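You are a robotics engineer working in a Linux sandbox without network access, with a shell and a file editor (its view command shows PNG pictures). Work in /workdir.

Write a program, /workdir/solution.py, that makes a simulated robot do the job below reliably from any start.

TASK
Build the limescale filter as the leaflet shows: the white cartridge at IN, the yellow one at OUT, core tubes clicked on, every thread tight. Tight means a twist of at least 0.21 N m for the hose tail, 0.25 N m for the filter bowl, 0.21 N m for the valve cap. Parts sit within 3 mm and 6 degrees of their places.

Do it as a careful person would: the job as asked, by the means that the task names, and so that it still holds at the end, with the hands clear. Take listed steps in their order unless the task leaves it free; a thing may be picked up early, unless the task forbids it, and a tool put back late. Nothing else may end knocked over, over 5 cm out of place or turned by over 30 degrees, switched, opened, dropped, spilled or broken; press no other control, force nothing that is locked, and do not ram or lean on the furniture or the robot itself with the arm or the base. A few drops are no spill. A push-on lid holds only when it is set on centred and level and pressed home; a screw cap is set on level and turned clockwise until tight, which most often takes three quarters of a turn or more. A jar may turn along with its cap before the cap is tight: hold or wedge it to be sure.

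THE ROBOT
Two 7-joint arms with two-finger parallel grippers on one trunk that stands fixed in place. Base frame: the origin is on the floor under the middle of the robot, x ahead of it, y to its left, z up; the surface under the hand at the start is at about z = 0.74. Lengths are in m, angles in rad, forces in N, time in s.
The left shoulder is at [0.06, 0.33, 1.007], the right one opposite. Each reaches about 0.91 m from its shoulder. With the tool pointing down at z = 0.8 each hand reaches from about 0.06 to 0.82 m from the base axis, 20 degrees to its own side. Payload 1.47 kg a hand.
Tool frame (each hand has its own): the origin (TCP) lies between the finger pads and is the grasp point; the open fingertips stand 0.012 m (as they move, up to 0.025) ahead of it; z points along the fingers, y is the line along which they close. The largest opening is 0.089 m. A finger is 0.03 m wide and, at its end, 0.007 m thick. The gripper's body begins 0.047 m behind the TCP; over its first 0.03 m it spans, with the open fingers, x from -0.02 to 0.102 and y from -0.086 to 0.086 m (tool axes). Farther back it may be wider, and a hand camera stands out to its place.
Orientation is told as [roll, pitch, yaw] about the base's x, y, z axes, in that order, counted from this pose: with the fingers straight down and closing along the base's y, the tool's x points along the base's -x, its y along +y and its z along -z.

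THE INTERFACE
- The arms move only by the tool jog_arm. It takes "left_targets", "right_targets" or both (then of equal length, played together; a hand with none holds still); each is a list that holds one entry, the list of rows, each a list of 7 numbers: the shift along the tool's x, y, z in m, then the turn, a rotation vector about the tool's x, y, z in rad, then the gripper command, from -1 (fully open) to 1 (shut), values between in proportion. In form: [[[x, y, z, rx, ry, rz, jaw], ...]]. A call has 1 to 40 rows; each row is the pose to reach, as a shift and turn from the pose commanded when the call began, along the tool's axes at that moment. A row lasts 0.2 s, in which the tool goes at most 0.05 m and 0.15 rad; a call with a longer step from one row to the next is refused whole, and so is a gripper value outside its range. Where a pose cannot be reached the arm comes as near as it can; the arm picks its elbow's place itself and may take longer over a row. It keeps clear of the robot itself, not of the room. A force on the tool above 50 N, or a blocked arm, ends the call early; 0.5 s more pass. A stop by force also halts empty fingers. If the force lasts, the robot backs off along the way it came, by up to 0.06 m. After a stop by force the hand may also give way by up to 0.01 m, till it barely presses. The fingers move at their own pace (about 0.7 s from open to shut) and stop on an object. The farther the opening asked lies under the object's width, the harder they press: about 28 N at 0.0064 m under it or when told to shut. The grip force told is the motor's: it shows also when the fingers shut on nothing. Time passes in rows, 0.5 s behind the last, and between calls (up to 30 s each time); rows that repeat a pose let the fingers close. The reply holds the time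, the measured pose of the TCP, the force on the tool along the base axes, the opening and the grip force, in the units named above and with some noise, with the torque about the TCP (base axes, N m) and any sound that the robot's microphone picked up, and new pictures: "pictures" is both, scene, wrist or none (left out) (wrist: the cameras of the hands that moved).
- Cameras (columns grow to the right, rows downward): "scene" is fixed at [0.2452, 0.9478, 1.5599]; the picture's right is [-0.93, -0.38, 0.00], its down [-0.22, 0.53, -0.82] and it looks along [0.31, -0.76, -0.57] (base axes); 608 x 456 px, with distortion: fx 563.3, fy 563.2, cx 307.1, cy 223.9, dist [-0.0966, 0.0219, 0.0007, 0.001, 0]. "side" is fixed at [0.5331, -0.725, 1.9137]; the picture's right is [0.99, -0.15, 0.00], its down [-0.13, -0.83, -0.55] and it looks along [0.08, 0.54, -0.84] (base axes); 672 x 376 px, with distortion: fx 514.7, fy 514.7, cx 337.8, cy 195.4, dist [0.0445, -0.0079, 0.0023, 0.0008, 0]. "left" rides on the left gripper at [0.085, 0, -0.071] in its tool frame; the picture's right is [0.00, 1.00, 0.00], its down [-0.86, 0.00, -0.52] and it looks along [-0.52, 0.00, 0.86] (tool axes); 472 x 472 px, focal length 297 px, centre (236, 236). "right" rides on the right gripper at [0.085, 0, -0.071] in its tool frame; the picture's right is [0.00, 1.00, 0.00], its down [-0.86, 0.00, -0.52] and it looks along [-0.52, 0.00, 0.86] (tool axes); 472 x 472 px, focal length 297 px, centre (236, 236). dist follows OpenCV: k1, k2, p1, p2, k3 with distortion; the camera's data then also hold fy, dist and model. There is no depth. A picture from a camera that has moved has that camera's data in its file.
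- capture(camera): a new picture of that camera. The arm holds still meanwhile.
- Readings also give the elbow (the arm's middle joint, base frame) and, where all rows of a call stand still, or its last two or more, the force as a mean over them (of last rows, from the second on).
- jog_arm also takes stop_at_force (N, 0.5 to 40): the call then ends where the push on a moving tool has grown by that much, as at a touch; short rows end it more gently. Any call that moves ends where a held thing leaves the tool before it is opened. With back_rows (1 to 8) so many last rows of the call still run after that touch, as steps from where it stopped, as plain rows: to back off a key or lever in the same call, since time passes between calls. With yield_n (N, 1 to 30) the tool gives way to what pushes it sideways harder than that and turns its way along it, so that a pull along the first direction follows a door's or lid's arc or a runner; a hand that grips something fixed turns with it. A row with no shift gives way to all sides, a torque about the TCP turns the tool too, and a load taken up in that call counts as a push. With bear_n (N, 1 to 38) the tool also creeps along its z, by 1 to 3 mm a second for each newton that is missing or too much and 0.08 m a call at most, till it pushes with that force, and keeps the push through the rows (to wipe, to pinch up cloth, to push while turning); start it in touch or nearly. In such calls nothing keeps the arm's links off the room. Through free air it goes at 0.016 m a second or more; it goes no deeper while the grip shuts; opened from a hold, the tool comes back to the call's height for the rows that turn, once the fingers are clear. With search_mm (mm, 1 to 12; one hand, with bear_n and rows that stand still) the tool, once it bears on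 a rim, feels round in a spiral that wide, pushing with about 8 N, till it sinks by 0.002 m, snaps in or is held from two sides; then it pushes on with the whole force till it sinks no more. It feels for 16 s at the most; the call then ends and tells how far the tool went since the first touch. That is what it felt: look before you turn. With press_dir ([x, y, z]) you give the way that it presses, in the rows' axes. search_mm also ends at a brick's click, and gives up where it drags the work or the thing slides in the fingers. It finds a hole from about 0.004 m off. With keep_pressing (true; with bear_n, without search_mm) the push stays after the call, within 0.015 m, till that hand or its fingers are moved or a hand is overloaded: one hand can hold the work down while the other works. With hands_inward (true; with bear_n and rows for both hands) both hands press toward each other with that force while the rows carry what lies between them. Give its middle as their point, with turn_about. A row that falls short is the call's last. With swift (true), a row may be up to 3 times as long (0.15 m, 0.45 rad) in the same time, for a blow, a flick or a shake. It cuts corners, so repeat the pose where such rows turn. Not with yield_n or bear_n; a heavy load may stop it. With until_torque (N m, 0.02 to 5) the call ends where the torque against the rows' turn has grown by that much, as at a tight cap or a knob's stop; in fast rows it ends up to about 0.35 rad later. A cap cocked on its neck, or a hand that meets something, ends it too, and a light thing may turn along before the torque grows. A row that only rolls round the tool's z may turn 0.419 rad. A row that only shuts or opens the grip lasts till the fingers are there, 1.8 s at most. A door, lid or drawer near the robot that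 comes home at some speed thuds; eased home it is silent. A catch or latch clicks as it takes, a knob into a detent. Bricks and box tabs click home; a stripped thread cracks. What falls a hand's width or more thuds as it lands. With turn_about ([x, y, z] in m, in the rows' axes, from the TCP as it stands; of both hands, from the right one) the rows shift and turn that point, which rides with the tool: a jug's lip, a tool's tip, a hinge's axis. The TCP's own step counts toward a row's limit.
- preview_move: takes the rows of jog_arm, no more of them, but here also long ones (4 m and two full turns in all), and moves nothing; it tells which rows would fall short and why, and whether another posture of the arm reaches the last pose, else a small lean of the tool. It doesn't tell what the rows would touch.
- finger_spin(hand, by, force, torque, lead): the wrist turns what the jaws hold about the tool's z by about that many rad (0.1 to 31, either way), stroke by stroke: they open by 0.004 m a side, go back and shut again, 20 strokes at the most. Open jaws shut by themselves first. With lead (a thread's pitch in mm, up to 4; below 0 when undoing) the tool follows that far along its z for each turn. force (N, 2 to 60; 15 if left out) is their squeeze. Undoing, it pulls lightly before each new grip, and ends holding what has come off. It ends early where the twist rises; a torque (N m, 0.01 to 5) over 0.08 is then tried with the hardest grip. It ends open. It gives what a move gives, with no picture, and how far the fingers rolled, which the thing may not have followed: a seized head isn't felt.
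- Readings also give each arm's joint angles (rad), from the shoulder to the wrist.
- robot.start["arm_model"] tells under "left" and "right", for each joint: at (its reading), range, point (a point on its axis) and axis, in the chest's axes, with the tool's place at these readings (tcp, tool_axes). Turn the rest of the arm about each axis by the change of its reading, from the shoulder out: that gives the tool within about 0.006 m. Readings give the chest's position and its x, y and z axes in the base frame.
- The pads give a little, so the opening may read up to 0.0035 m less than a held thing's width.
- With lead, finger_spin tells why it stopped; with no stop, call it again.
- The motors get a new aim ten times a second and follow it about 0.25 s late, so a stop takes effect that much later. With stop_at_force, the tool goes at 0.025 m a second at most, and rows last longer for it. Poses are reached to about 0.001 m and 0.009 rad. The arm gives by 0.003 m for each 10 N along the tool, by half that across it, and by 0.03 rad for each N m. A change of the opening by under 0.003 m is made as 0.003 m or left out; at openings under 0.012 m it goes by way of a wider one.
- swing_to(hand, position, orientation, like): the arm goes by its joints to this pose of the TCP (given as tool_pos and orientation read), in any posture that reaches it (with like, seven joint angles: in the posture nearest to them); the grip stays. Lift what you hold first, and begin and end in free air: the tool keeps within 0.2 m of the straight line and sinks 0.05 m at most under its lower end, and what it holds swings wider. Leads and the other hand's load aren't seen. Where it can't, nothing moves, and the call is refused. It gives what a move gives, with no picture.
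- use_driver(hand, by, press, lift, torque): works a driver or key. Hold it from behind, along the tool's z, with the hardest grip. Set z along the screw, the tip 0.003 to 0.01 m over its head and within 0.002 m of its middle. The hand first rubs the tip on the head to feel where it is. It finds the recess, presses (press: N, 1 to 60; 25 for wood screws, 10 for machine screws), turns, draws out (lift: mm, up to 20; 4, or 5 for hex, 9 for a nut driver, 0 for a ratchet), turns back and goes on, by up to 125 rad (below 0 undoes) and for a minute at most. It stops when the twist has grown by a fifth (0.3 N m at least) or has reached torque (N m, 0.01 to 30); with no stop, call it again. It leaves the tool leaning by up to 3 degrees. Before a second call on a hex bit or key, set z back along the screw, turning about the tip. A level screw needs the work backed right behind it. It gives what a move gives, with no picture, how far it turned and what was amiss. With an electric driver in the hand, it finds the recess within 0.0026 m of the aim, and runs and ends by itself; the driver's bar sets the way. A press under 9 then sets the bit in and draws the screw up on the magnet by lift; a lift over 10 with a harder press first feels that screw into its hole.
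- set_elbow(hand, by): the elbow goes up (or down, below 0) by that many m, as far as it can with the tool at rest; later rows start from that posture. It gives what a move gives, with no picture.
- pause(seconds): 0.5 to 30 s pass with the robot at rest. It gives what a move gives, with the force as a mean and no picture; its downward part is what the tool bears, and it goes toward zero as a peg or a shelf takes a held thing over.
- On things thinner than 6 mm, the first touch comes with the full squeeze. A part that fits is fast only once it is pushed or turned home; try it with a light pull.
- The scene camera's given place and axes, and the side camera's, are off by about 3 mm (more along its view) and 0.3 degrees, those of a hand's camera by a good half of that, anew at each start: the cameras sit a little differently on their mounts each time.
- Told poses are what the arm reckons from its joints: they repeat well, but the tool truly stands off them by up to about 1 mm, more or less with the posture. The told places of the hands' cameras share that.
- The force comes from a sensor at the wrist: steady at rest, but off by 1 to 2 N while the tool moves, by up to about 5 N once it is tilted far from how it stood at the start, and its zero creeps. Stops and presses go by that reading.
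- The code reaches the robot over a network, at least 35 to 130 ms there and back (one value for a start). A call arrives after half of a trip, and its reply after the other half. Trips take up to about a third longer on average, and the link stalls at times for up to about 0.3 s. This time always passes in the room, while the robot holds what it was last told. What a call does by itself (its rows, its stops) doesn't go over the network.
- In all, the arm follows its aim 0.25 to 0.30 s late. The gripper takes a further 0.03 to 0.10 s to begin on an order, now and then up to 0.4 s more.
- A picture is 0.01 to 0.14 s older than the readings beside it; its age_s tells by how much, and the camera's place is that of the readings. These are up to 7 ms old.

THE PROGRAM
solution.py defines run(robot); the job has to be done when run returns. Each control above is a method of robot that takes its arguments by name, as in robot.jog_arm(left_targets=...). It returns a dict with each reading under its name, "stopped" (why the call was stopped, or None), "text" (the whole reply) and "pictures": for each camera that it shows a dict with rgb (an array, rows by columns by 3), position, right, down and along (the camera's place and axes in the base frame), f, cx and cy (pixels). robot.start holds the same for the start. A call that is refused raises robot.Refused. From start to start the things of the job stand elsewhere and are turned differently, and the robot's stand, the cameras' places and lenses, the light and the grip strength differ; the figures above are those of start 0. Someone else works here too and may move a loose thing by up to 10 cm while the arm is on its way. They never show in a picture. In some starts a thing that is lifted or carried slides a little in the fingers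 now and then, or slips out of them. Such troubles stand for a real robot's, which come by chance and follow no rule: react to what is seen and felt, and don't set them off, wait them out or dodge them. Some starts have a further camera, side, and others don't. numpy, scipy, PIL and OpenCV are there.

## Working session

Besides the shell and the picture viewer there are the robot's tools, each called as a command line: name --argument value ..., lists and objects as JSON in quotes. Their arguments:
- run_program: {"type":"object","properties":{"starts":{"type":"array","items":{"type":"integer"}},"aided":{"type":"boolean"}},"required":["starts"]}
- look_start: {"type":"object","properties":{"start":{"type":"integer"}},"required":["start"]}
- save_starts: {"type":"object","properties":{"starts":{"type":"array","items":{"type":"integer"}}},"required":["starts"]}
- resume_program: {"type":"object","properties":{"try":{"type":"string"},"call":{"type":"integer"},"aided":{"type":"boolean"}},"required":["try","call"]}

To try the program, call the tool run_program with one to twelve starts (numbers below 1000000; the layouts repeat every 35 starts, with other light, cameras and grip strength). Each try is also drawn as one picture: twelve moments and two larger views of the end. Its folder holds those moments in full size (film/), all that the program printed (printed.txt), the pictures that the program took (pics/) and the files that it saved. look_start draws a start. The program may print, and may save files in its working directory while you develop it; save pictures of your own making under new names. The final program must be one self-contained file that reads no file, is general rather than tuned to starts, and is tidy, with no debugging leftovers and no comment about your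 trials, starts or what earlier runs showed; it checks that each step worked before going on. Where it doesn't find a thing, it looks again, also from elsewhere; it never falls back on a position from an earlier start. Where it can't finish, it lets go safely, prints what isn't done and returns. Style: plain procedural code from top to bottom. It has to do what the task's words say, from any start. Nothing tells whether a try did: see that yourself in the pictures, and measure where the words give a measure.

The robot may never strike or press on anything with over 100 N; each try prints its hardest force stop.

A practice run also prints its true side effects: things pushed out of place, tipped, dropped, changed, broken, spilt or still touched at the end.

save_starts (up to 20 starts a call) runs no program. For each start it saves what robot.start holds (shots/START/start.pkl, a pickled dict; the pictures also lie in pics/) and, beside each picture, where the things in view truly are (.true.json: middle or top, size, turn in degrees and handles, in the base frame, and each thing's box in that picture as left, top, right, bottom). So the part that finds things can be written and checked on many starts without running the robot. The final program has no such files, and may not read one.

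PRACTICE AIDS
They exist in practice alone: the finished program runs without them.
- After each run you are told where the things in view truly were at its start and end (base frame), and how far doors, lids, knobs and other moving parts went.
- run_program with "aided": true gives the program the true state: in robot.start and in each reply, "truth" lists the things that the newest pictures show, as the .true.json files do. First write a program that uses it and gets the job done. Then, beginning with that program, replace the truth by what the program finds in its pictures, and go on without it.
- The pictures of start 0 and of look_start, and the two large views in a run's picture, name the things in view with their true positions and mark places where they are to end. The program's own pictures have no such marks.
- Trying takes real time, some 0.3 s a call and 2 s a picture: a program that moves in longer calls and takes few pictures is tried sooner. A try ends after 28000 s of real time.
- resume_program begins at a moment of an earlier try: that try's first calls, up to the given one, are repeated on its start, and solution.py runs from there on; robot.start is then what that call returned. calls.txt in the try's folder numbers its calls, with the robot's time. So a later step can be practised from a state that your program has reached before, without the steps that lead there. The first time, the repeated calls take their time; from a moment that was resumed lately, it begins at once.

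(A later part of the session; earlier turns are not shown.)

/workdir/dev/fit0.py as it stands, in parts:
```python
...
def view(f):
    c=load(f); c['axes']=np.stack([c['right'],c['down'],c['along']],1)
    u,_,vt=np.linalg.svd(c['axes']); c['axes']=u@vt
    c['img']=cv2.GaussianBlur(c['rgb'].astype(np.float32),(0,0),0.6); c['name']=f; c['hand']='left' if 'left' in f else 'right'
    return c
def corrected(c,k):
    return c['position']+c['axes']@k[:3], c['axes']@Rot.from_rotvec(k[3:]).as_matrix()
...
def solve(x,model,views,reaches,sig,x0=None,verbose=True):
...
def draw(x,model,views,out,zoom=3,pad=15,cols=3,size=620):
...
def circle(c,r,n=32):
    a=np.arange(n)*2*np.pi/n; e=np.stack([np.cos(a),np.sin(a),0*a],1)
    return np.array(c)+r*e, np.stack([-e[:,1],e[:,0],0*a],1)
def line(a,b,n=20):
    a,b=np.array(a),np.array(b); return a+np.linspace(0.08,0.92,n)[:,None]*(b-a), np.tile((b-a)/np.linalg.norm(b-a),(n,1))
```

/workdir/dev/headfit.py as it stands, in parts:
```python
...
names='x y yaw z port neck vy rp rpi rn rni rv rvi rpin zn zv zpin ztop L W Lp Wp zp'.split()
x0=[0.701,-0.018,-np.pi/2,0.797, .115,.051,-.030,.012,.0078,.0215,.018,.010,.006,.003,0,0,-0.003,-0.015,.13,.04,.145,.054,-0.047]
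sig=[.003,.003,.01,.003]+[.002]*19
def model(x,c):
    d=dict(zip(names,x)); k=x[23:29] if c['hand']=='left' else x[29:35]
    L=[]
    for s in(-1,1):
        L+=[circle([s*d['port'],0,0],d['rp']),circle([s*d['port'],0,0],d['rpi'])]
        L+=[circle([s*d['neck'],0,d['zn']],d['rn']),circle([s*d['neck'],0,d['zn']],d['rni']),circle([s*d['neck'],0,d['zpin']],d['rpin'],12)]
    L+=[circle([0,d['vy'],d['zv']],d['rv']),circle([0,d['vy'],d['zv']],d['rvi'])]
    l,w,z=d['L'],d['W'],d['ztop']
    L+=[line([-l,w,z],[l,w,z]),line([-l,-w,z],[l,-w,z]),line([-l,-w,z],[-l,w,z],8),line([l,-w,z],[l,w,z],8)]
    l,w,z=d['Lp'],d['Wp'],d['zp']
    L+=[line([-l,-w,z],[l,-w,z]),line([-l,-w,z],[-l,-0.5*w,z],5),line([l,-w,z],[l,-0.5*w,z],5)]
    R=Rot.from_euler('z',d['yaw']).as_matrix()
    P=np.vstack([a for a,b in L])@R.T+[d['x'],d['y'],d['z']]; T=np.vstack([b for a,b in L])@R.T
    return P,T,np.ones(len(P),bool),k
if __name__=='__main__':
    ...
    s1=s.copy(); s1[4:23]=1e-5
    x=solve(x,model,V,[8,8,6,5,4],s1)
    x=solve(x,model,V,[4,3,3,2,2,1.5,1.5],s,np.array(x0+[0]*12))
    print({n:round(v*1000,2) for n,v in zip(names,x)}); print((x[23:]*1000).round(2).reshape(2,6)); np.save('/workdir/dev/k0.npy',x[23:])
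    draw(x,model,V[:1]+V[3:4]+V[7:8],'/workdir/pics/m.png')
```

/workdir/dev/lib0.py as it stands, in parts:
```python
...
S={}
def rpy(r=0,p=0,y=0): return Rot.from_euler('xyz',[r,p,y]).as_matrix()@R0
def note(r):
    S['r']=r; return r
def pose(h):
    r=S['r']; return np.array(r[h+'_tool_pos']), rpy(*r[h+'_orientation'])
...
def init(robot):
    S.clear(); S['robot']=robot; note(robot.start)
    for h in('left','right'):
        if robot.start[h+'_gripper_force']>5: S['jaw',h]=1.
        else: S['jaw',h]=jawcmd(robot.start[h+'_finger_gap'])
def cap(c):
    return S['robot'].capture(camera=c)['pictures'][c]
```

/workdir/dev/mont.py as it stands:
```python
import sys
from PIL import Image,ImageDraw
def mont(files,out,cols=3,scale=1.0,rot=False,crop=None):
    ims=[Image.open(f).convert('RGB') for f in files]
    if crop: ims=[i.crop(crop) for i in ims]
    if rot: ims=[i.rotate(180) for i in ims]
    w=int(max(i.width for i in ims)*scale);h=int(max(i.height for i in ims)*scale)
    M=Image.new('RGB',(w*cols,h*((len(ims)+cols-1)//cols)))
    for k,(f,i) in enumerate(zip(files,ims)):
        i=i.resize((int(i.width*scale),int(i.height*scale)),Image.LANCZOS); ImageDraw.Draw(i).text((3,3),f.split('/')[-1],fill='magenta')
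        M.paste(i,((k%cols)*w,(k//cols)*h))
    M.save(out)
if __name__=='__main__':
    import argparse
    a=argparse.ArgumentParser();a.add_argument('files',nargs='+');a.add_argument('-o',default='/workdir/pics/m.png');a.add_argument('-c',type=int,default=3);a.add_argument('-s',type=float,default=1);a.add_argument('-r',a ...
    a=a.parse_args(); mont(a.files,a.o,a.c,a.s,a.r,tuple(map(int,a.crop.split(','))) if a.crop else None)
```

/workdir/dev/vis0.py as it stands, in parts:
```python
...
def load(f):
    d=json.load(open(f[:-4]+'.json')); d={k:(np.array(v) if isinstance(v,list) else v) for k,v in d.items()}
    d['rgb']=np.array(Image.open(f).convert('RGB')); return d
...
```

View /workdir/pics/m.png

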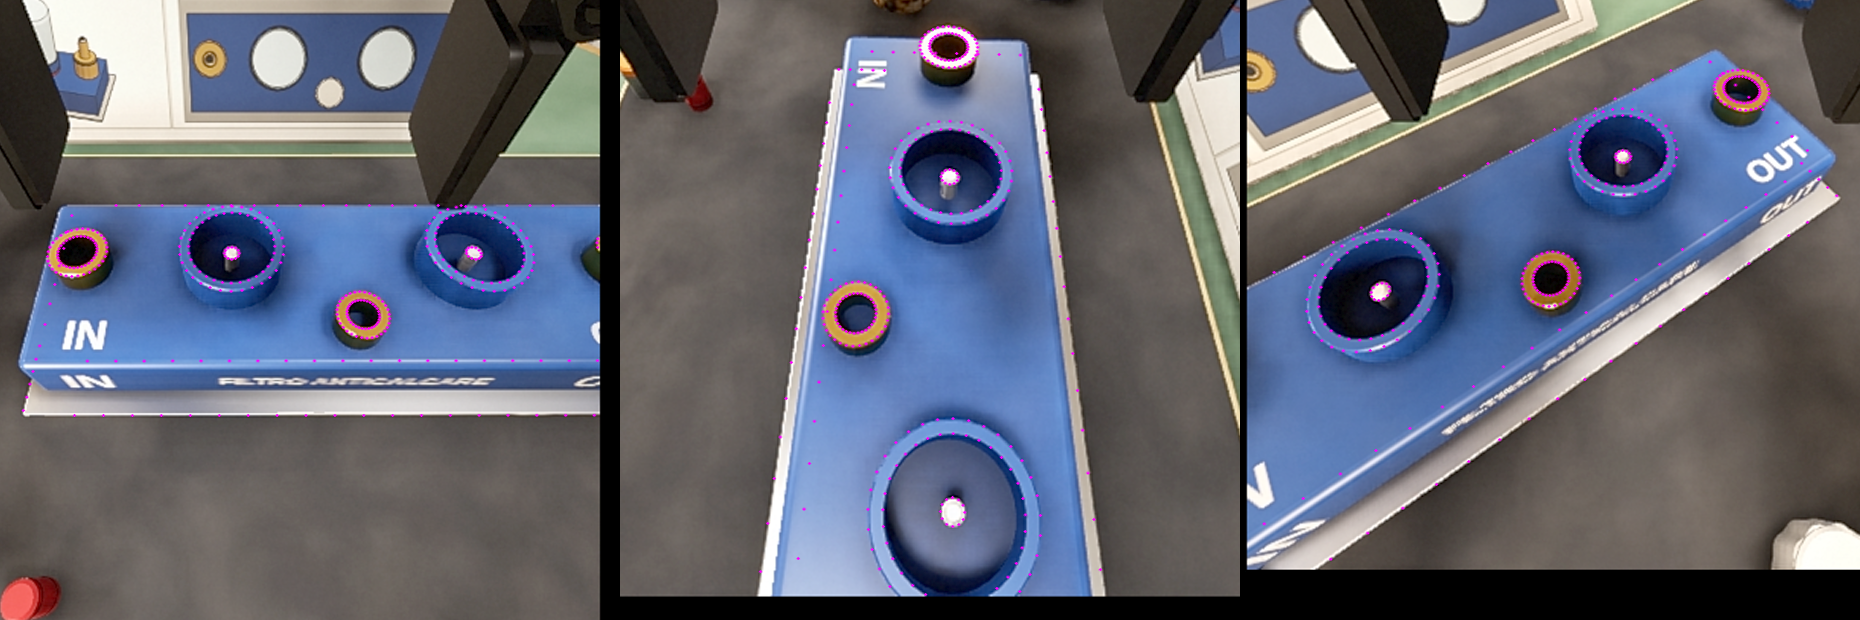

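```bash
cd /workdir/dev; python3 - <<'E'
import re
s=open('headfit.py').read()
s=s.replace("x0=[0.701,-0.018,-np.pi/2,0.797, .115,.051,-.030,.012,.0078,.0215,.018,.010,.006,.003,0,0,-0.003,-0.015,.13,.04,.145,.054,-0.047]","x0=[0.705,-0.019,-np.pi/2,0.7925, .118,.052,-.030,.0124,.0082,.0218,.018,.0102,.0063,.003,0.004,0,-0.001,-0.014,.137,.041,.145,.054,-0.043]")
s=s.replace("L+=[line([-l,w,z],[l,w,z]),line([-l,-w,z],[l,-w,z]),line([-l,-w,z],[-l,w,z],8),line([l,-w,z],[l,w,z],8)]","o=-0.004; L+=[line([-l,w+o,z],[l,w+o,z]),line([-l,o-w,z],[-l,w+o,z],8),line([l,o-w,z],[l,w+o,z],8)]")
s=s.replace("L+=[line([-l,-w,z],[l,-w,z]),line([-l,-w,z],[-l,-0.5*w,z],5),line([l,-w,z],[l,-0.5*w,z],5)]","L+=[line([-l,o-w,z],[l,o-w,z]),line([-l,o-w,z],[-l,o-0.7*w,z],5),line([l,o-w,z],[l,o-0.7*w,z],5)]")
s=s.replace("print({n:round(v*1000,2)","print({n:round(float(v)*1000,2)").replace("[8,8,6,5,4]","[5,4]")
s=s.replace("    return P,T,np.ones(len(P),bool),k","    vis=np.ones(len(P),bool)\n    if c['name'].split('/')[-1] in('005_left.png','006_left.png','007_left.png','018_right.png'): vis[-66:]=False\n    return P,T,vis,k")
open('headfit.py','w').write(s)
E
python3 headfit.py | tail -4
cat > partfit.py <<'E'
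from fit0 import *
K=np.load('k0.npy')
def outline(cyls,bores,b,u,eye,n=36):
    u=u/np.linalg.norm(u); w=eye-b; h=w@u; w=w-h*u; dist=np.linalg.norm(w); e1=w/dist; e2=np.cross(u,e1); A=np.stack([e1,e2,u],1)
    P=[];T=[];S=[]
    for r,h0,h1 in cyls:
        for z in(h0,h1):
            p,t=circle([0,0,z],r,n);P.append(p);T.append(t)
        c=min(r/dist,1); s=np.sqrt(1-c*c)
        for sg in(-1,1):
            p,t=line([r*c,sg*r*s,h0],[r*c,sg*r*s,h1],10);P.append(p);T.append(t)
    n0=sum(map(len,P))
    for r,z in bores:
        p,t=circle([0,0,z],r,n);P.append(p);T.append(t)
    P=np.vstack(P);T=np.vstack(T); D=np.array([dist,0,h])-P; vis=np.ones(len(P),bool)
    for r,h0,h1 in cyls:
        r,h0,h1=r-2e-4,h0+1e-4,h1-1e-4
        a=(D[:,:2]**2).sum(1);bb=(P[:,:2]*D[:,:2]).sum(1);cc=(P[:,:2]**2).sum(1)-r*r;q=bb*bb-a*cc;sq=np.sqrt(np.maximum(q,0))
        z0=(h0-P[:,2])/D[:,2];z1=(h1-P[:,2])/D[:,2]
        vis&=~((q>0)&(np.maximum(np.maximum((-bb-sq)/a,np.minimum(z0,z1)),0)<np.minimum((-bb+sq)/a,np.maximum(z0,z1))))
    return b+P@A.T,T@A.T,vis
def fitpart(name,b,u,dims,shape,files,out):
    V=[view('/workdir/runs/'+{'3':'003','4':'004'}[f[0]]+'_start0/pics/'+f[2:]+'.png') for f in files.split()]
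    nm=list(dims); u=np.array(u,float); lying=abs(u[2])<0.5
    def model(x,c):
        k=K[:6] if c['hand']=='left' else K[6:]
        cy,bo=shape(**dict(zip(nm,x[6:])))
        return (*outline(cy,bo,x[:3],Rot.from_rotvec(x[3:6]).apply(u),corrected(c,k)[0]),k)
    x0=np.array(list(b)+[0,0,0]+[v/1000 for v in dims.values()]); s=np.array([.002,.002,.0005]+[0.02 if lying else 1e-4]*3+[.001]*len(nm))
    s1=s.copy(); s1[6:]=1e-5
    x=solve(x0,model,V,[5,4],s1,verbose=False); x=solve(x,model,V,[4,3,3,2,2,1.5],s,x0,verbose=False)
    print(name,(x[:3]*1000).round(1),np.degrees(x[3:6]).round(1),{n:round(float(v)*1000,2) for n,v in zip(nm,x[6:])})
    draw(x,model,V[:3],out,size=310)
if __name__=='__main__':
    o=[f'/tmp/p{i}.png' for i in range(10)]
    fitpart('strainer',[.552,.112,.747],[0,0,1],dict(r=7,R=8,h=19,H=23),lambda r,R,h,H:([(r,0,h),(R,h,H)],[]),'3:018_left 3:023_left 3:022_left',o[0])
    fitpart('valve',[.581,.103,.747],[0,0,1],dict(r=5.6,R=6,h=19,H=24),lambda r,R,h,H:([(r,0,h),(R,h,H)],[]),'3:018_left 3:023_left 3:017_left 3:022_left',o[1])
    fitpart('cap',[.552,-.036,.747],[0,0,1],dict(r=14,H=25),lambda r,H:([(r,0,H)],[]),'3:019_left 3:017_left 4:025_right 4:039_right 3:022_left',o[2])
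    fitpart('tail',[.5544,-.1705,.763],[-0.017,1,0],dict(R=15.6,r=6,h=25,H=49),lambda r,R,h,H:([(R,0,h),(r,h,H)],[]),'4:025_right 4:039_right 3:000_left',o[3])
    fitpart('tube',[.605,.197,.747],[0,0,1],dict(r=7,H=75),lambda r,H:([(r,0,H)],[]),'3:023_left 3:025_left 3:027_left 4:011_left',o[4])
    fitpart('string',[.65,-.245,.747],[0,0,1],dict(r=17,H=64,ri=7.5),lambda r,H,ri:([(r,0,H)],[(ri,H)]),'4:019_right 4:015_right 3:000_right',o[5])
    fitpart('crystal',[.68,.192,.747],[0,0,1],dict(r=17,H=64,ri=7.5),lambda r,H,ri:([(r,0,H)],[(ri,H)]),'3:025_left 3:027_left 4:012_left 4:011_left 3:023_left',o[6])
    fitpart('ring',[.605,.282,.747],[0,0,1],dict(r=20,H=12,ri=7.5),lambda r,H,ri:([(r,0,H)],[(ri,H)]),'3:030_left 3:027_left 3:025_left 3:028_left 3:023_left',o[7])
    fitpart('gasket',[.69,.282,.755],[0,0,1],dict(r=28,H=4,ri=22.5),lambda r,H,ri:([(r,0,H)],[(ri,H)]),'3:028_left 3:027_left 3:025_left 3:030_left',o[8])
    fitpart('bowl',[.7758,-.2538,.7745],[-0.122,-0.992,-0.017],dict(R=27,r=25,h=14,H=79),lambda r,R,h,H:([(R,0,h),(r,h,H)],[]),'4:021_right 4:022_right 4:019_right',o[9])
    I=[np.array(Image.open(f)) for f in o]; Image.fromarray(np.hstack([np.vstack(I[:5]),np.vstack(I[5:])])).save('/workdir/pics/m.png')
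E
python3 partfit.py
```

```text
1.5 rms 0.36 2700
{'x': 705.26, 'y': -19.08, 'yaw': -1572.05, 'z': 791.92, 'port': 117.58, 'neck': 51.86, 'vy': -29.8, 'rp': 12.42, 'rpi': 8.24, 'rn': 21.8, 'rni': 18.03, 'rv': 10.25, 'rvi': 6.35, 'rpin': 3.16, 'zn': 4.11, 'zv': -0.16, 'zpin': -0.93, 'ztop': -13.34, 'L': 136.99, 'W': 41.52, 'Lp': 144.46, 'Wp': 53.71, 'zp': -43.26}
[[-0.28  0.49  2.03 -1.54 -2.21  0.31]
 [ 2.69  1.73  2.85  1.27 -6.19 -0.46]]
strainer [552.4 111.3 746.7] [0. 0. 0.] {'r': 7.67, 'R': 8.08, 'h': 17.86, 'H': 21.36}
valve [581.9 102.1 746.7] [ 0.  0. -0.] {'r': 6.06, 'R': 6.07, 'h': 21.52, 'H': 21.61}
cap [551.9 -40.7 746.3] [ 0. -0.  0.] {'r': 14.28, 'H': 23.29}
tail [ 553.5 -170.   763.3] [-0.1 -0.  -0.7] {'R': 15.59, 'r': 5.88, 'h': 24.44, 'H': 48.36}
tube [605.7 196.1 746.5] [-0.  0. -0.] {'r': 7.09, 'H': 73.38}
string [ 649.7 -245.   747.1] [-0. -0. -0.] {'r': 17.2, 'H': 63.8, 'ri': 7.25}
crystal [680.6 191.1 746.4] [-0.  0.  0.] {'r': 17.5, 'H': 63.35, 'ri': 7.34}
ring [605.7 281.1 746.1] [-0.  0.  0.] {'r': 19.93, 'H': 11.12, 'ri': 7.44}
gasket [690.8 280.9 754.4] [-0. -0. -0.] {'r': 28.06, 'H': 2.71, 'ri': 22.45}
bowl [ 775.4 -254.3  774.2] [ 0.5 -0.1  0.2] {'R': 27.81, 'r': 25.79, 'h': 13.77, 'H': 76.46}
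```

View /workdir/pics/m.png

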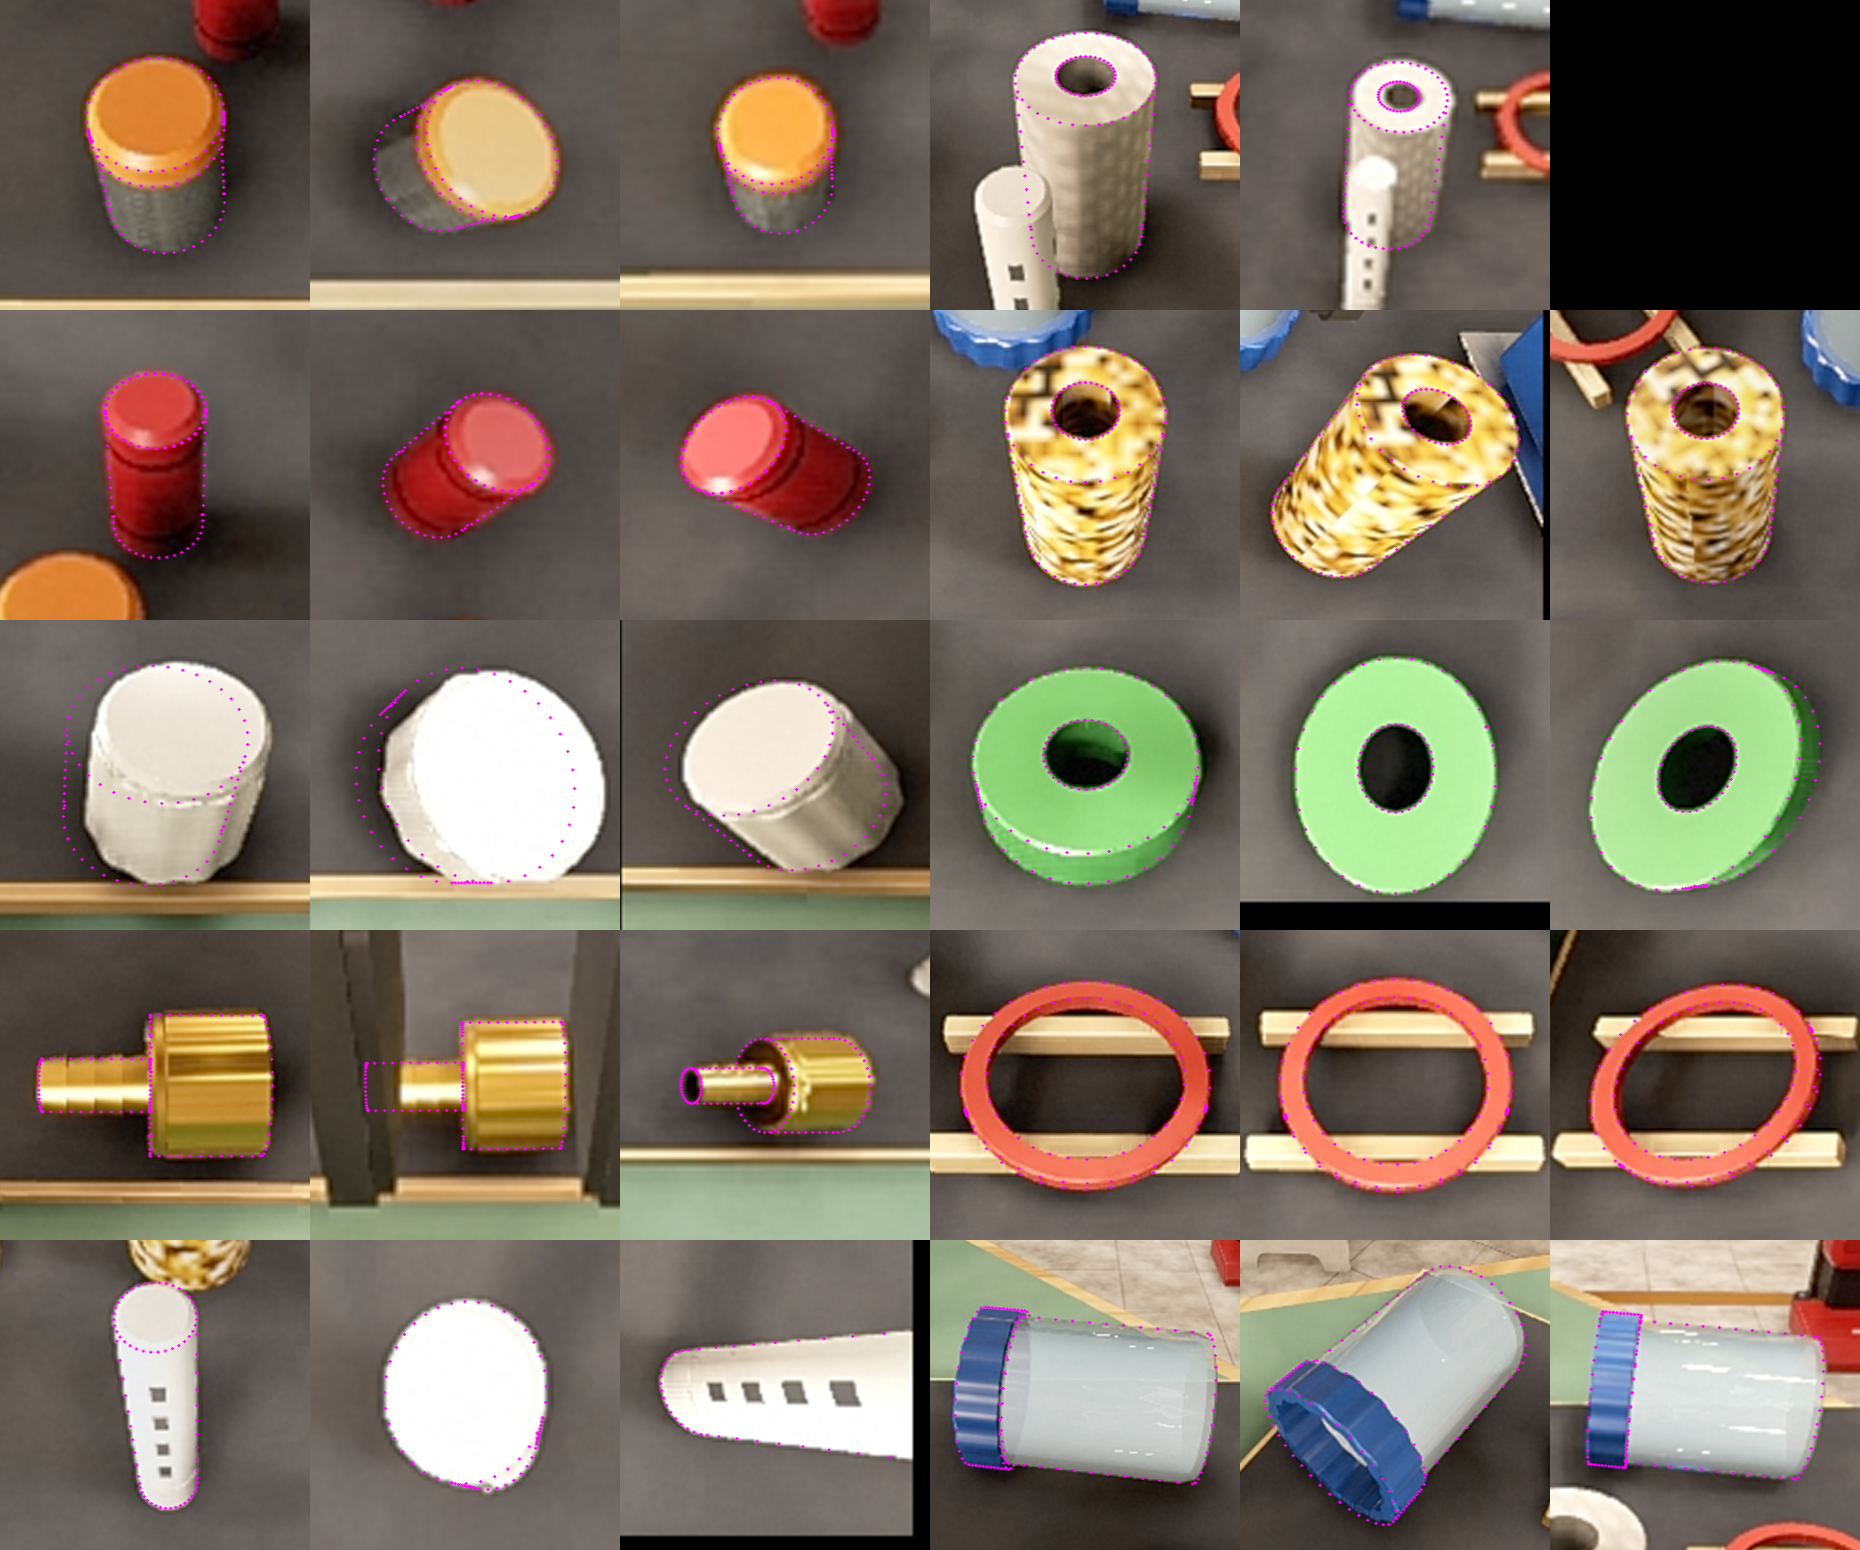

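```bash
cd /workdir; sed -i 's/\[.552,-.036,.747\]/[.552,-.045,.747]/' dev/partfit.py; (cd dev; python3 partfit.py | grep cap); cat dev/lib0.py > solution.py; cat >> solution.py <<'E'
import time, os
def both(L,Rr,pictures='wrist'):
    out={}
    n=0
    for h,(p,yaw) in (('left',L),('right',Rr)):
        p0,Ra=pose(h); y0=S.get(('yaw',h),0.)
        n=max(n,np.linalg.norm(np.array(p)-p0)/0.045,abs(yaw-y0)/0.14)
    n=int(np.ceil(n))
    for h,(p,yaw) in (('left',L),('right',Rr)):
        p0,Ra=pose(h); y0=S.get(('yaw',h),0.); S['yaw',h]=yaw
        rows=[[*map(float,Ra.T@(np.array(p)-p0)*k/n),*map(float,Rot.from_matrix(Ra.T@rpy(0,0,y0+(yaw-y0)*k/n)).as_rotvec()),-1.] for k in range(1,n+1)]
        out[h+'_targets']=[rows+rows[-1:]]
    t=time.time()
    r=note(S['robot'].jog_arm(**out,pictures=pictures)); print('real %.1f'%(time.time()-t),'clock',r['clock'],r['stopped'],r['left_tool_pos'],r['left_joint angles'][6],r['right_tool_pos'],r['right_joint angles'][6])
    return r
def run(robot):
    init(robot); print(os.getcwd(),os.path.exists('/workdir/dev/k0.npy'),time.time())
    hd=[t for t in robot.start['truth'] if t['name']=='filter head'][0]['centre']
    both(([0.45,0.17,1.0],0.),([0.45,-0.08,1.0],0.))
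    both(([0.45,0.42,1.0],0.4),([0.45,-0.31,1.0],-0.2))
    both(([0.68,0.42,1.0],0.4),([0.68,-0.31,1.0],-0.2))
    both(([0.66,0.17,1.0],0.),([0.66,-0.08,1.0],0.))
    pk={'left':([0.35,0.45,1.0],0.8),'right':([0.35,-0.45,1.0],-0.8)}
    for h,s in(('left',1),('right',-1)):
        sh=np.array([0.06,0.33*s]); d=np.array(hd[:2])-sh; q=sh+d*min(1,0.675/np.linalg.norm(d)); az=np.arctan2(d[1],d[0])
        for k,(z,a) in enumerate([(0.93,0.4),(0.93,1.9),(0.93,3.4)]):
            me=([q[0],q[1],z],az+s*a)
            if k==0 and h=='right': both(pk['left'],([0.5,-0.3,1.0],-0.5),'none')
            both(me if h=='left' else pk['left'],me if h=='right' else pk['right'],'none'); t=time.time(); cap(h); print('cap %.1f'%(time.time()-t))
    print(time.time())
E
```

```text
cap [551.4 -44.7 746.7] [-0.  0. -0.] {'r': 13.94, 'H': 24.44}
```

run_program --starts '[3,4,10,24]' --aided true

```text
start 3: the program ran to its end; ended at 31 s after 17 calls; force stops 0; side effects: none; picture: runs/005_start3/film.png
truly, at the start (base frame, m): filter head middle [0.651, -0.018, 0.772], turned -90.0 degrees; mesh strainer middle [0.531, -0.006, 0.758], turned 91.0 degrees; bowl gasket middle [0.64, 0.282, 0.757], turned -90.0 degrees; string cartridge middle [0.612, -0.242, 0.779], turned -178.0 degrees; centring ring middle [0.476, 0.278, 0.751], turned 118.0 degrees; mesh strainer middle [0.541, 0.093, 0.758], turned 4.0 degrees; bowl gasket middle [0.64, -0.318, 0.757], turned -90.0 degrees; crystal cartridge middle [0.634, 0.169, 0.779], turned -113.0 degrees; centring ring middle [0.434, -0.326, 0.746], turned -35.0 degrees; bypass valve middle [0.495, 0.042, 0.759], turned -23.0 degrees; hose tail middle [0.497, 0.081, 0.762], turned -12.0 degrees; core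 tube middle [0.555, 0.197, 0.784], turned -90.0 degrees; filter bowl middle [0.715, 0.217, 0.786], turned -90.0 degrees; hose tail middle [0.519, -0.132, 0.763], turned 25.0 degrees; core tube middle [0.555, -0.233, 0.784], turned -90.0 degrees; filter bowl middle [0.776, -0.243, 0.771], turned 49.0 degrees
truly, at the end (base frame, m): filter head middle [0.651, -0.018, 0.772], turned -90.0 degrees; mesh strainer middle [0.531, -0.006, 0.758], turned 91.0 degrees; bowl gasket middle [0.64, 0.282, 0.757], turned -90.0 degrees; string cartridge middle [0.612, -0.242, 0.779], turned -178.0 degrees; centring ring middle [0.476, 0.278, 0.751], turned 118.0 degrees; mesh strainer middle [0.541, 0.093, 0.758], turned 4.0 degrees; bowl gasket middle [0.64, -0.318, 0.757], turned -90.0 degrees; crystal cartridge middle [0.634, 0.169, 0.779], turned -113.0 degrees; centring ring middle [0.434, -0.326, 0.746], turned -35.0 degrees; bypass valve middle [0.495, 0.042, 0.759], turned -23.0 degrees; hose tail middle [0.497, 0.081, 0.762], turned -12.0 degrees; core tube middle [0.555, 0.197, 0.784], turned -90.0 degrees; filter bowl middle [0.715, 0.217, 0.786], turned -90.0 degrees; hose tail middle [0.519, -0.132, 0.763], turned 25.0 degrees; core tube middle [0.555, -0.233, 0.784], turned -90.0 degrees; filter bowl middle [0.776, -0.243, 0.771], turned 49.0 degrees
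/workdir/runs/005_start3 True 1798190905.7840607
real 2.9 clock 1.5 None [0.4498, 0.1703, 1.0001] -2.697 [0.4498, -0.0795, 0.9999] -2.508
real 3.3 clock 3.5 None [0.45, 0.4198, 1.0005] -2.8 [0.451, -0.3105, 0.9999] -2.466
real 3.6 clock 5.6 None [0.68, 0.4197, 0.999] -3.058 [0.6801, -0.3094, 0.9995] -2.583
real 4.0 clock 7.6 None [0.6592, 0.1695, 0.9997] -3.007 [0.6598, -0.0794, 0.9999] -2.45
real 3.7 clock 10.6 None [0.6414, -0.0135, 0.9308] -2.841 [0.3502, -0.4509, 0.9982] -2.091
cap 1.0
real 4.0 clock 13.6 None [0.6419, -0.0109, 0.9298] -1.426 [0.3506, -0.4507, 1.0013] -2.094
cap 0.9
real 3.9 clock 16.6 None [0.6418, -0.0133, 0.9301] 0.012 [0.3501, -0.45, 0.9988] -2.093
cap 1.7
real 4.0 clock 20.6 None [0.349, 0.4501, 0.9994] -2.002 [0.4999, -0.2992, 1.0004] -2.246
real 5.1 clock 24.7 None [0.3499, 0.4498, 1.0003] -2.004 [0.6501, -0.018, 0.9286] -2.583
cap 1.3
real 3.7 clock 27.8 None [0.3506, 0.4507, 1.0003] -2.005 [0.6517, -0.0179, 0.9298] -1.162
cap 1.0
real 3.8 clock 30.8 None [0.3498, 0.4498, 1.0004] -2.004 [0.6503, -0.0176, 0.9302] 0.255
cap 1.4
1798190955.2413528

start 4: the program ran to its end; ended at 32 s after 17 calls; force stops 0; side effects: none; picture: runs/005_start4/film.png
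truly, at the start (base frame, m): filter head middle [0.701, 0.032, 0.772], turned -90.0 degrees; mesh strainer middle [0.496, 0.102, 0.751], turned -73.0 degrees; bowl gasket middle [0.69, 0.332, 0.757], turned -90.0 degrees; string cartridge middle [0.657, -0.183, 0.779], turned -124.0 degrees; centring ring middle [0.526, 0.3, 0.751], turned 143.0 degrees; mesh strainer middle [0.428, 0.053, 0.751], turned 41.0 degrees; bowl gasket middle [0.69, -0.268, 0.757], turned -90.0 degrees; crystal cartridge middle [0.703, 0.267, 0.779], turned 71.0 degrees; centring ring middle [0.546, -0.294, 0.753], turned 81.0 degrees; bypass valve middle [0.521, -0.056, 0.746], turned -87.0 degrees; hose tail middle [0.591, 0.108, 0.763], turned 14.0 degrees; core tube middle [0.605, 0.247, 0.784], turned -90.0 degrees; filter bowl middle [0.765, 0.267, 0.786], turned -90.0 degrees; hose tail middle [0.529, -0.102, 0.755], turned -100.0 degrees; core tube middle [0.605, -0.183, 0.784], turned -90.0 degrees; filter bowl middle [0.796, -0.217, 0.773], turned -99.0 degrees
truly, at the end (base frame, m): filter head middle [0.701, 0.032, 0.772], turned -90.0 degrees; mesh strainer middle [0.496, 0.102, 0.751], turned -73.0 degrees; bowl gasket middle [0.69, 0.332, 0.757], turned -90.0 degrees; string cartridge middle [0.657, -0.183, 0.779], turned -124.0 degrees; centring ring middle [0.526, 0.3, 0.751], turned 143.0 degrees; mesh strainer middle [0.428, 0.053, 0.751], turned 41.0 degrees; bowl gasket middle [0.69, -0.268, 0.757], turned -90.0 degrees; crystal cartridge middle [0.703, 0.267, 0.779], turned 71.0 degrees; centring ring middle [0.546, -0.294, 0.753], turned 81.0 degrees; bypass valve middle [0.521, -0.056, 0.746], turned -87.0 degrees; hose tail middle [0.591, 0.108, 0.763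], turned 14.0 degrees; core tube middle [0.605, 0.247, 0.784], turned -90.0 degrees; filter bowl middle [0.765, 0.267, 0.786], turned -90.0 degrees; hose tail middle [0.529, -0.102, 0.755], turned -100.0 degrees; core tube middle [0.605, -0.183, 0.784], turned -90.0 degrees; filter bowl middle [0.796, -0.217, 0.773], turned -99.0 degrees
/workdir/runs/005_start4 True 1798190907.135573
real 3.3 clock 1.8 None [0.45, 0.1705, 1.0002] -2.651 [0.4488, -0.0797, 1.0] -2.236
real 4.3 clock 3.9 None [0.4495, 0.42, 0.9992] -2.719 [0.4509, -0.3106, 0.9997] -2.304
real 4.4 clock 5.9 None [0.6804, 0.4191, 0.9994] -3.051 [0.6803, -0.3094, 0.9986] -2.52
real 4.2 clock 8.0 None [0.6591, 0.1702, 1.0014] -3.002 [0.6587, -0.0797, 0.9999] -2.4
real 4.0 clock 11.0 None [0.6719, 0.0454, 0.9298] -2.857 [0.35, -0.4509, 1.0013] -1.993
cap 1.3
real 3.2 clock 14.1 None [0.6719, 0.0453, 0.9298] -1.433 [0.351, -0.4495, 1.0007] -1.99
cap 1.0
real 3.8 clock 17.1 None [0.6722, 0.046, 0.931] 0.016 [0.3496, -0.45, 1.0004] -1.986
cap 1.4
real 5.7 clock 21.2 None [0.35, 0.4498, 1.0003] -2.025 [0.5003, -0.3009, 0.9996] -2.061
real 6.0 clock 25.6 None [0.3504, 0.4499, 1.0001] -2.033 [0.6476, 0.0024, 0.9291] -2.597
cap 1.2
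real 3.5 clock 28.7 None [0.3506, 0.4499, 1.0] -2.025 [0.6481, 0.0012, 0.9299] -1.173
cap 0.9
real 4.3 clock 31.7 None [0.3495, 0.4507, 1.0002] -2.035 [0.6477, 0.0022, 0.93] 0.251
cap 1.3
1798190960.9888842

start 10: the program ran to its end; ended at 33 s after 17 calls; force stops 0; side effects: none; picture: runs/005_start10/film.png
truly, at the start (base frame, m): filter head middle [0.651, 0.082, 0.772], turned -90.0 degrees; mesh strainer middle [0.492, -0.011, 0.758], turned 138.0 degrees; bowl gasket middle [0.64, 0.382, 0.757], turned -90.0 degrees; string cartridge middle [0.727, -0.145, 0.779], turned 1.0 degrees; centring ring middle [0.476, 0.38, 0.751], turned 81.0 degrees; mesh strainer middle [0.466, 0.143, 0.748], turned -90.0 degrees; bowl gasket middle [0.64, -0.218, 0.757], turned -90.0 degrees; crystal cartridge middle [0.636, 0.307, 0.779], turned 42.0 degrees; centring ring middle [0.471, -0.26, 0.75], turned -46.0 degrees; bypass valve middle [0.415, 0.097, 0.752], turned 86.0 degrees; hose tail middle [0.536, 0.101, 0.763], turned 175.0 degrees; core tube middle [0.555, 0.297, 0.784], turned -90.0 degrees; filter bowl middle [0.715, 0.317, 0.786], turned -90.0 degrees; hose tail middle [0.441, -0.06, 0.755], turned 171.0 degrees; core tube middle [0.555, -0.133, 0.784], turned -90.0 degrees; filter bowl middle [0.774, -0.229, 0.772], turned 18.0 degrees
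truly, at the end (base frame, m): filter head middle [0.651, 0.082, 0.772], turned -90.0 degrees; mesh strainer middle [0.492, -0.011, 0.758], turned 138.0 degrees; bowl gasket middle [0.64, 0.382, 0.757], turned -90.0 degrees; string cartridge middle [0.727, -0.145, 0.779], turned 1.0 degrees; centring ring middle [0.476, 0.38, 0.751], turned 81.0 degrees; mesh strainer middle [0.466, 0.143, 0.748], turned -90.0 degrees; bowl gasket middle [0.64, -0.218, 0.757], turned -90.0 degrees; crystal cartridge middle [0.636, 0.307, 0.779], turned 42.0 degrees; centring ring middle [0.471, -0.26, 0.75], turned -46.0 degrees; bypass valve middle [0.415, 0.097, 0.752], turned 86.0 degrees; hose tail middle [0.536, 0.101, 0.763], turned 175.0 degrees; core tube middle [0.555, 0.297, 0.784], turned -90.0 degrees; filter bowl middle [0.715, 0.317, 0.786], turned -90.0 degrees; hose tail middle [0.441, -0.06, 0.755], turned 171.0 degrees; core tube middle [0.555, -0.133, 0.784], turned -90.0 degrees; filter bowl middle [0.774, -0.229, 0.772], turned 18.0 degrees
/workdir/runs/005_start10 True 1798190902.7675755
real 3.9 clock 1.8 None [0.4504, 0.1702, 0.9997] -2.71 [0.4504, -0.0792, 0.9999] -2.513
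real 3.6 clock 3.9 None [0.4492, 0.4203, 1.0014] -2.826 [0.4488, -0.311, 1.0001] -2.452
real 3.5 clock 6.0 None [0.6808, 0.4203, 0.9989] -3.046 [0.6814, -0.3093, 0.9996] -2.59
real 4.0 clock 8.0 None [0.6604, 0.1691, 1.0] -2.99 [0.6596, -0.0798, 0.9984] -2.456
real 4.5 clock 11.1 None [0.6508, 0.0816, 0.9302] -2.864 [0.3498, -0.4499, 0.9988] -2.084
cap 1.5
real 4.1 clock 14.3 None [0.6514, 0.0827, 0.9298] -1.456 [0.35, -0.4504, 0.9995] -2.084
cap 1.0
real 3.2 clock 17.5 None [0.6508, 0.0817, 0.9301] -0.044 [0.35, -0.4503, 1.0006] -2.079
cap 1.4
real 3.6 clock 21.8 None [0.3486, 0.4498, 1.0] -2.009 [0.4999, -0.2996, 1.0002] -2.231
real 5.8 clock 26.2 None [0.3499, 0.4505, 0.9998] -2.011 [0.6125, 0.057, 0.9314] -2.581
cap 1.4
real 3.7 clock 29.4 None [0.3501, 0.4501, 0.9998] -2.011 [0.6134, 0.0559, 0.9295] -1.162
cap 1.0
real 4.1 clock 32.6 None [0.3502, 0.4497, 1.0001] -2.009 [0.614, 0.0562, 0.9309] 0.269
cap 1.4
1798190954.7207165

start 24: the program ran to its end; ended at 31 s after 17 calls; force stops 0; side effects: none; picture: runs/005_start24/film.png
truly, at the start (base frame, m): filter head middle [0.736, 0.079, 0.772], turned 90.0 degrees; mesh strainer middle [0.561, 0.147, 0.758], turned -117.0 degrees; bowl gasket middle [0.69, 0.382, 0.757], turned -90.0 degrees; string cartridge middle [0.657, -0.13, 0.779], turned -131.0 degrees; centring ring middle [0.473, 0.372, 0.746], turned -137.0 degrees; mesh strainer middle [0.547, -0.021, 0.758], turned -138.0 degrees; bowl gasket middle [0.69, -0.218, 0.757], turned -90.0 degrees; crystal cartridge middle [0.662, 0.284, 0.779], turned 44.0 degrees; centring ring middle [0.592, -0.256, 0.753], turned 147.0 degrees; bypass valve middle [0.466, 0.161, 0.752], turned -12.0 degrees; hose tail middle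 [0.562, 0.211, 0.763], turned -177.0 degrees; core tube middle [0.605, 0.297, 0.784], turned -90.0 degrees; filter bowl middle [0.765, 0.317, 0.786], turned -90.0 degrees; hose tail middle [0.59, -0.058, 0.771], turned -90.0 degrees; core tube middle [0.605, -0.133, 0.784], turned -90.0 degrees; filter bowl middle [0.791, -0.164, 0.774], turned -142.0 degrees
truly, at the end (base frame, m): filter head middle [0.736, 0.079, 0.772], turned 90.0 degrees; mesh strainer middle [0.561, 0.147, 0.758], turned -117.0 degrees; bowl gasket middle [0.69, 0.382, 0.757], turned -90.0 degrees; string cartridge middle [0.657, -0.13, 0.779], turned -131.0 degrees; centring ring middle [0.473, 0.372, 0.746], turned -137.0 degrees; mesh strainer middle [0.547, -0.021, 0.758], turned -138.0 degrees; bowl gasket middle [0.69, -0.218, 0.757], turned -90.0 degrees; crystal cartridge middle [0.662, 0.284, 0.779], turned 44.0 degrees; centring ring middle [0.592, -0.256, 0.753], turned 147.0 degrees; bypass valve middle [0.466, 0.161, 0.752], turned -12.0 degrees; hose tail middle [0.562, 0.211, 0.763], turned -177.0 degrees; core tube middle [0.605, 0.297, 0.784], turned -90.0 degrees; filter bowl middle [0.765, 0.317, 0.786], turned -90.0 degrees; hose tail middle [0.59, -0.058, 0.771], turned -90.0 degrees; core tube middle [0.605, -0.133, 0.784], turned -90.0 degrees; filter bowl middle [0.791, -0.164, 0.774], turned -142.0 degrees
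/workdir/runs/005_start24 True 1798190902.2005897
real 3.5 clock 1.5 None [0.4498, 0.1701, 0.9998] -2.707 [0.4499, -0.0804, 1.0001] -2.515
real 3.8 clock 3.5 None [0.4495, 0.4205, 1.0002] -2.827 [0.4499, -0.3097, 0.9998] -2.459
real 4.1 clock 5.5 None [0.6802, 0.4215, 0.9994] -3.04 [0.6798, -0.3094, 1.0] -2.594
real 3.9 clock 7.4 None [0.6601, 0.1689, 1.0] -3.002 [0.66, -0.0802, 0.9985] -2.454
real 3.5 clock 10.4 None [0.6931, 0.0952, 0.9299] -2.864 [0.3484, -0.4488, 0.9995] -2.079
cap 1.0
real 4.1 clock 13.4 None [0.6928, 0.0955, 0.9303] -1.424 [0.3503, -0.4504, 0.9995] -2.089
cap 1.0
real 3.3 clock 16.5 None [0.6928, 0.0946, 0.9304] 0.016 [0.3502, -0.4502, 1.0004] -2.086
cap 1.5
real 4.9 clock 20.7 None [0.3506, 0.4515, 0.9976] -2.073 [0.4998, -0.2998, 1.0004] -2.243
real 5.4 clock 24.7 None [0.3503, 0.4496, 1.0001] -2.053 [0.6382, 0.0197, 0.9295] -2.588
cap 1.4
real 2.8 clock 27.7 None [0.3499, 0.4507, 1.0003] -2.063 [0.6377, 0.0191, 0.9315] -1.152
cap 1.0
real 2.9 clock 30.7 None [0.3499, 0.4497, 0.9992] -2.054 [0.6374, 0.0195, 0.9294] 0.26
cap 1.3
1798190951.5800858
```

```bash
cd /workdir/runs; ls; for d in 00[5-8]*; do head -1 $d/printed.txt; tail -1 $d/printed.txt; done
```

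```text
003_start0
004_start0
005_start10
005_start24
005_start3
005_start4
/workdir/runs/005_start10 True 1798190902.7675755
1798190954.7207165
/workdir/runs/005_start24 True 1798190902.2005897
1798190951.5800858
/workdir/runs/005_start3 True 1798190905.7840607
1798190955.2413528
/workdir/runs/005_start4 True 1798190907.135573
1798190960.9888842
```

```bash
cd /workdir/runs/005_start4/pics; ls *.png | tr '\n' ' '; python3 /workdir/dev/mont.py $(ls *_left.png | sed -n '4p;5p') $(ls *_right.png | sed -n '5p;4p') $(ls *_left.png | sed -n '3p;2p' | tac) $(ls *_right.png | sed -n '2p;3p') $(ls *_left.png | sed -n '6p;7p;8p')  $(ls *_right.png | sed -n '8p') -r -s 0.85 -c 4
```

```text
000_left.png 000_right.png 000_scene.png 000_side.png 001_left.png 001_right.png 002_left.png 002_right.png 003_left.png 003_right.png 005_left.png 005_right.png 008_left.png 010_left.png 013_left.png 017_right.png 019_right.png 022_right.png 
```

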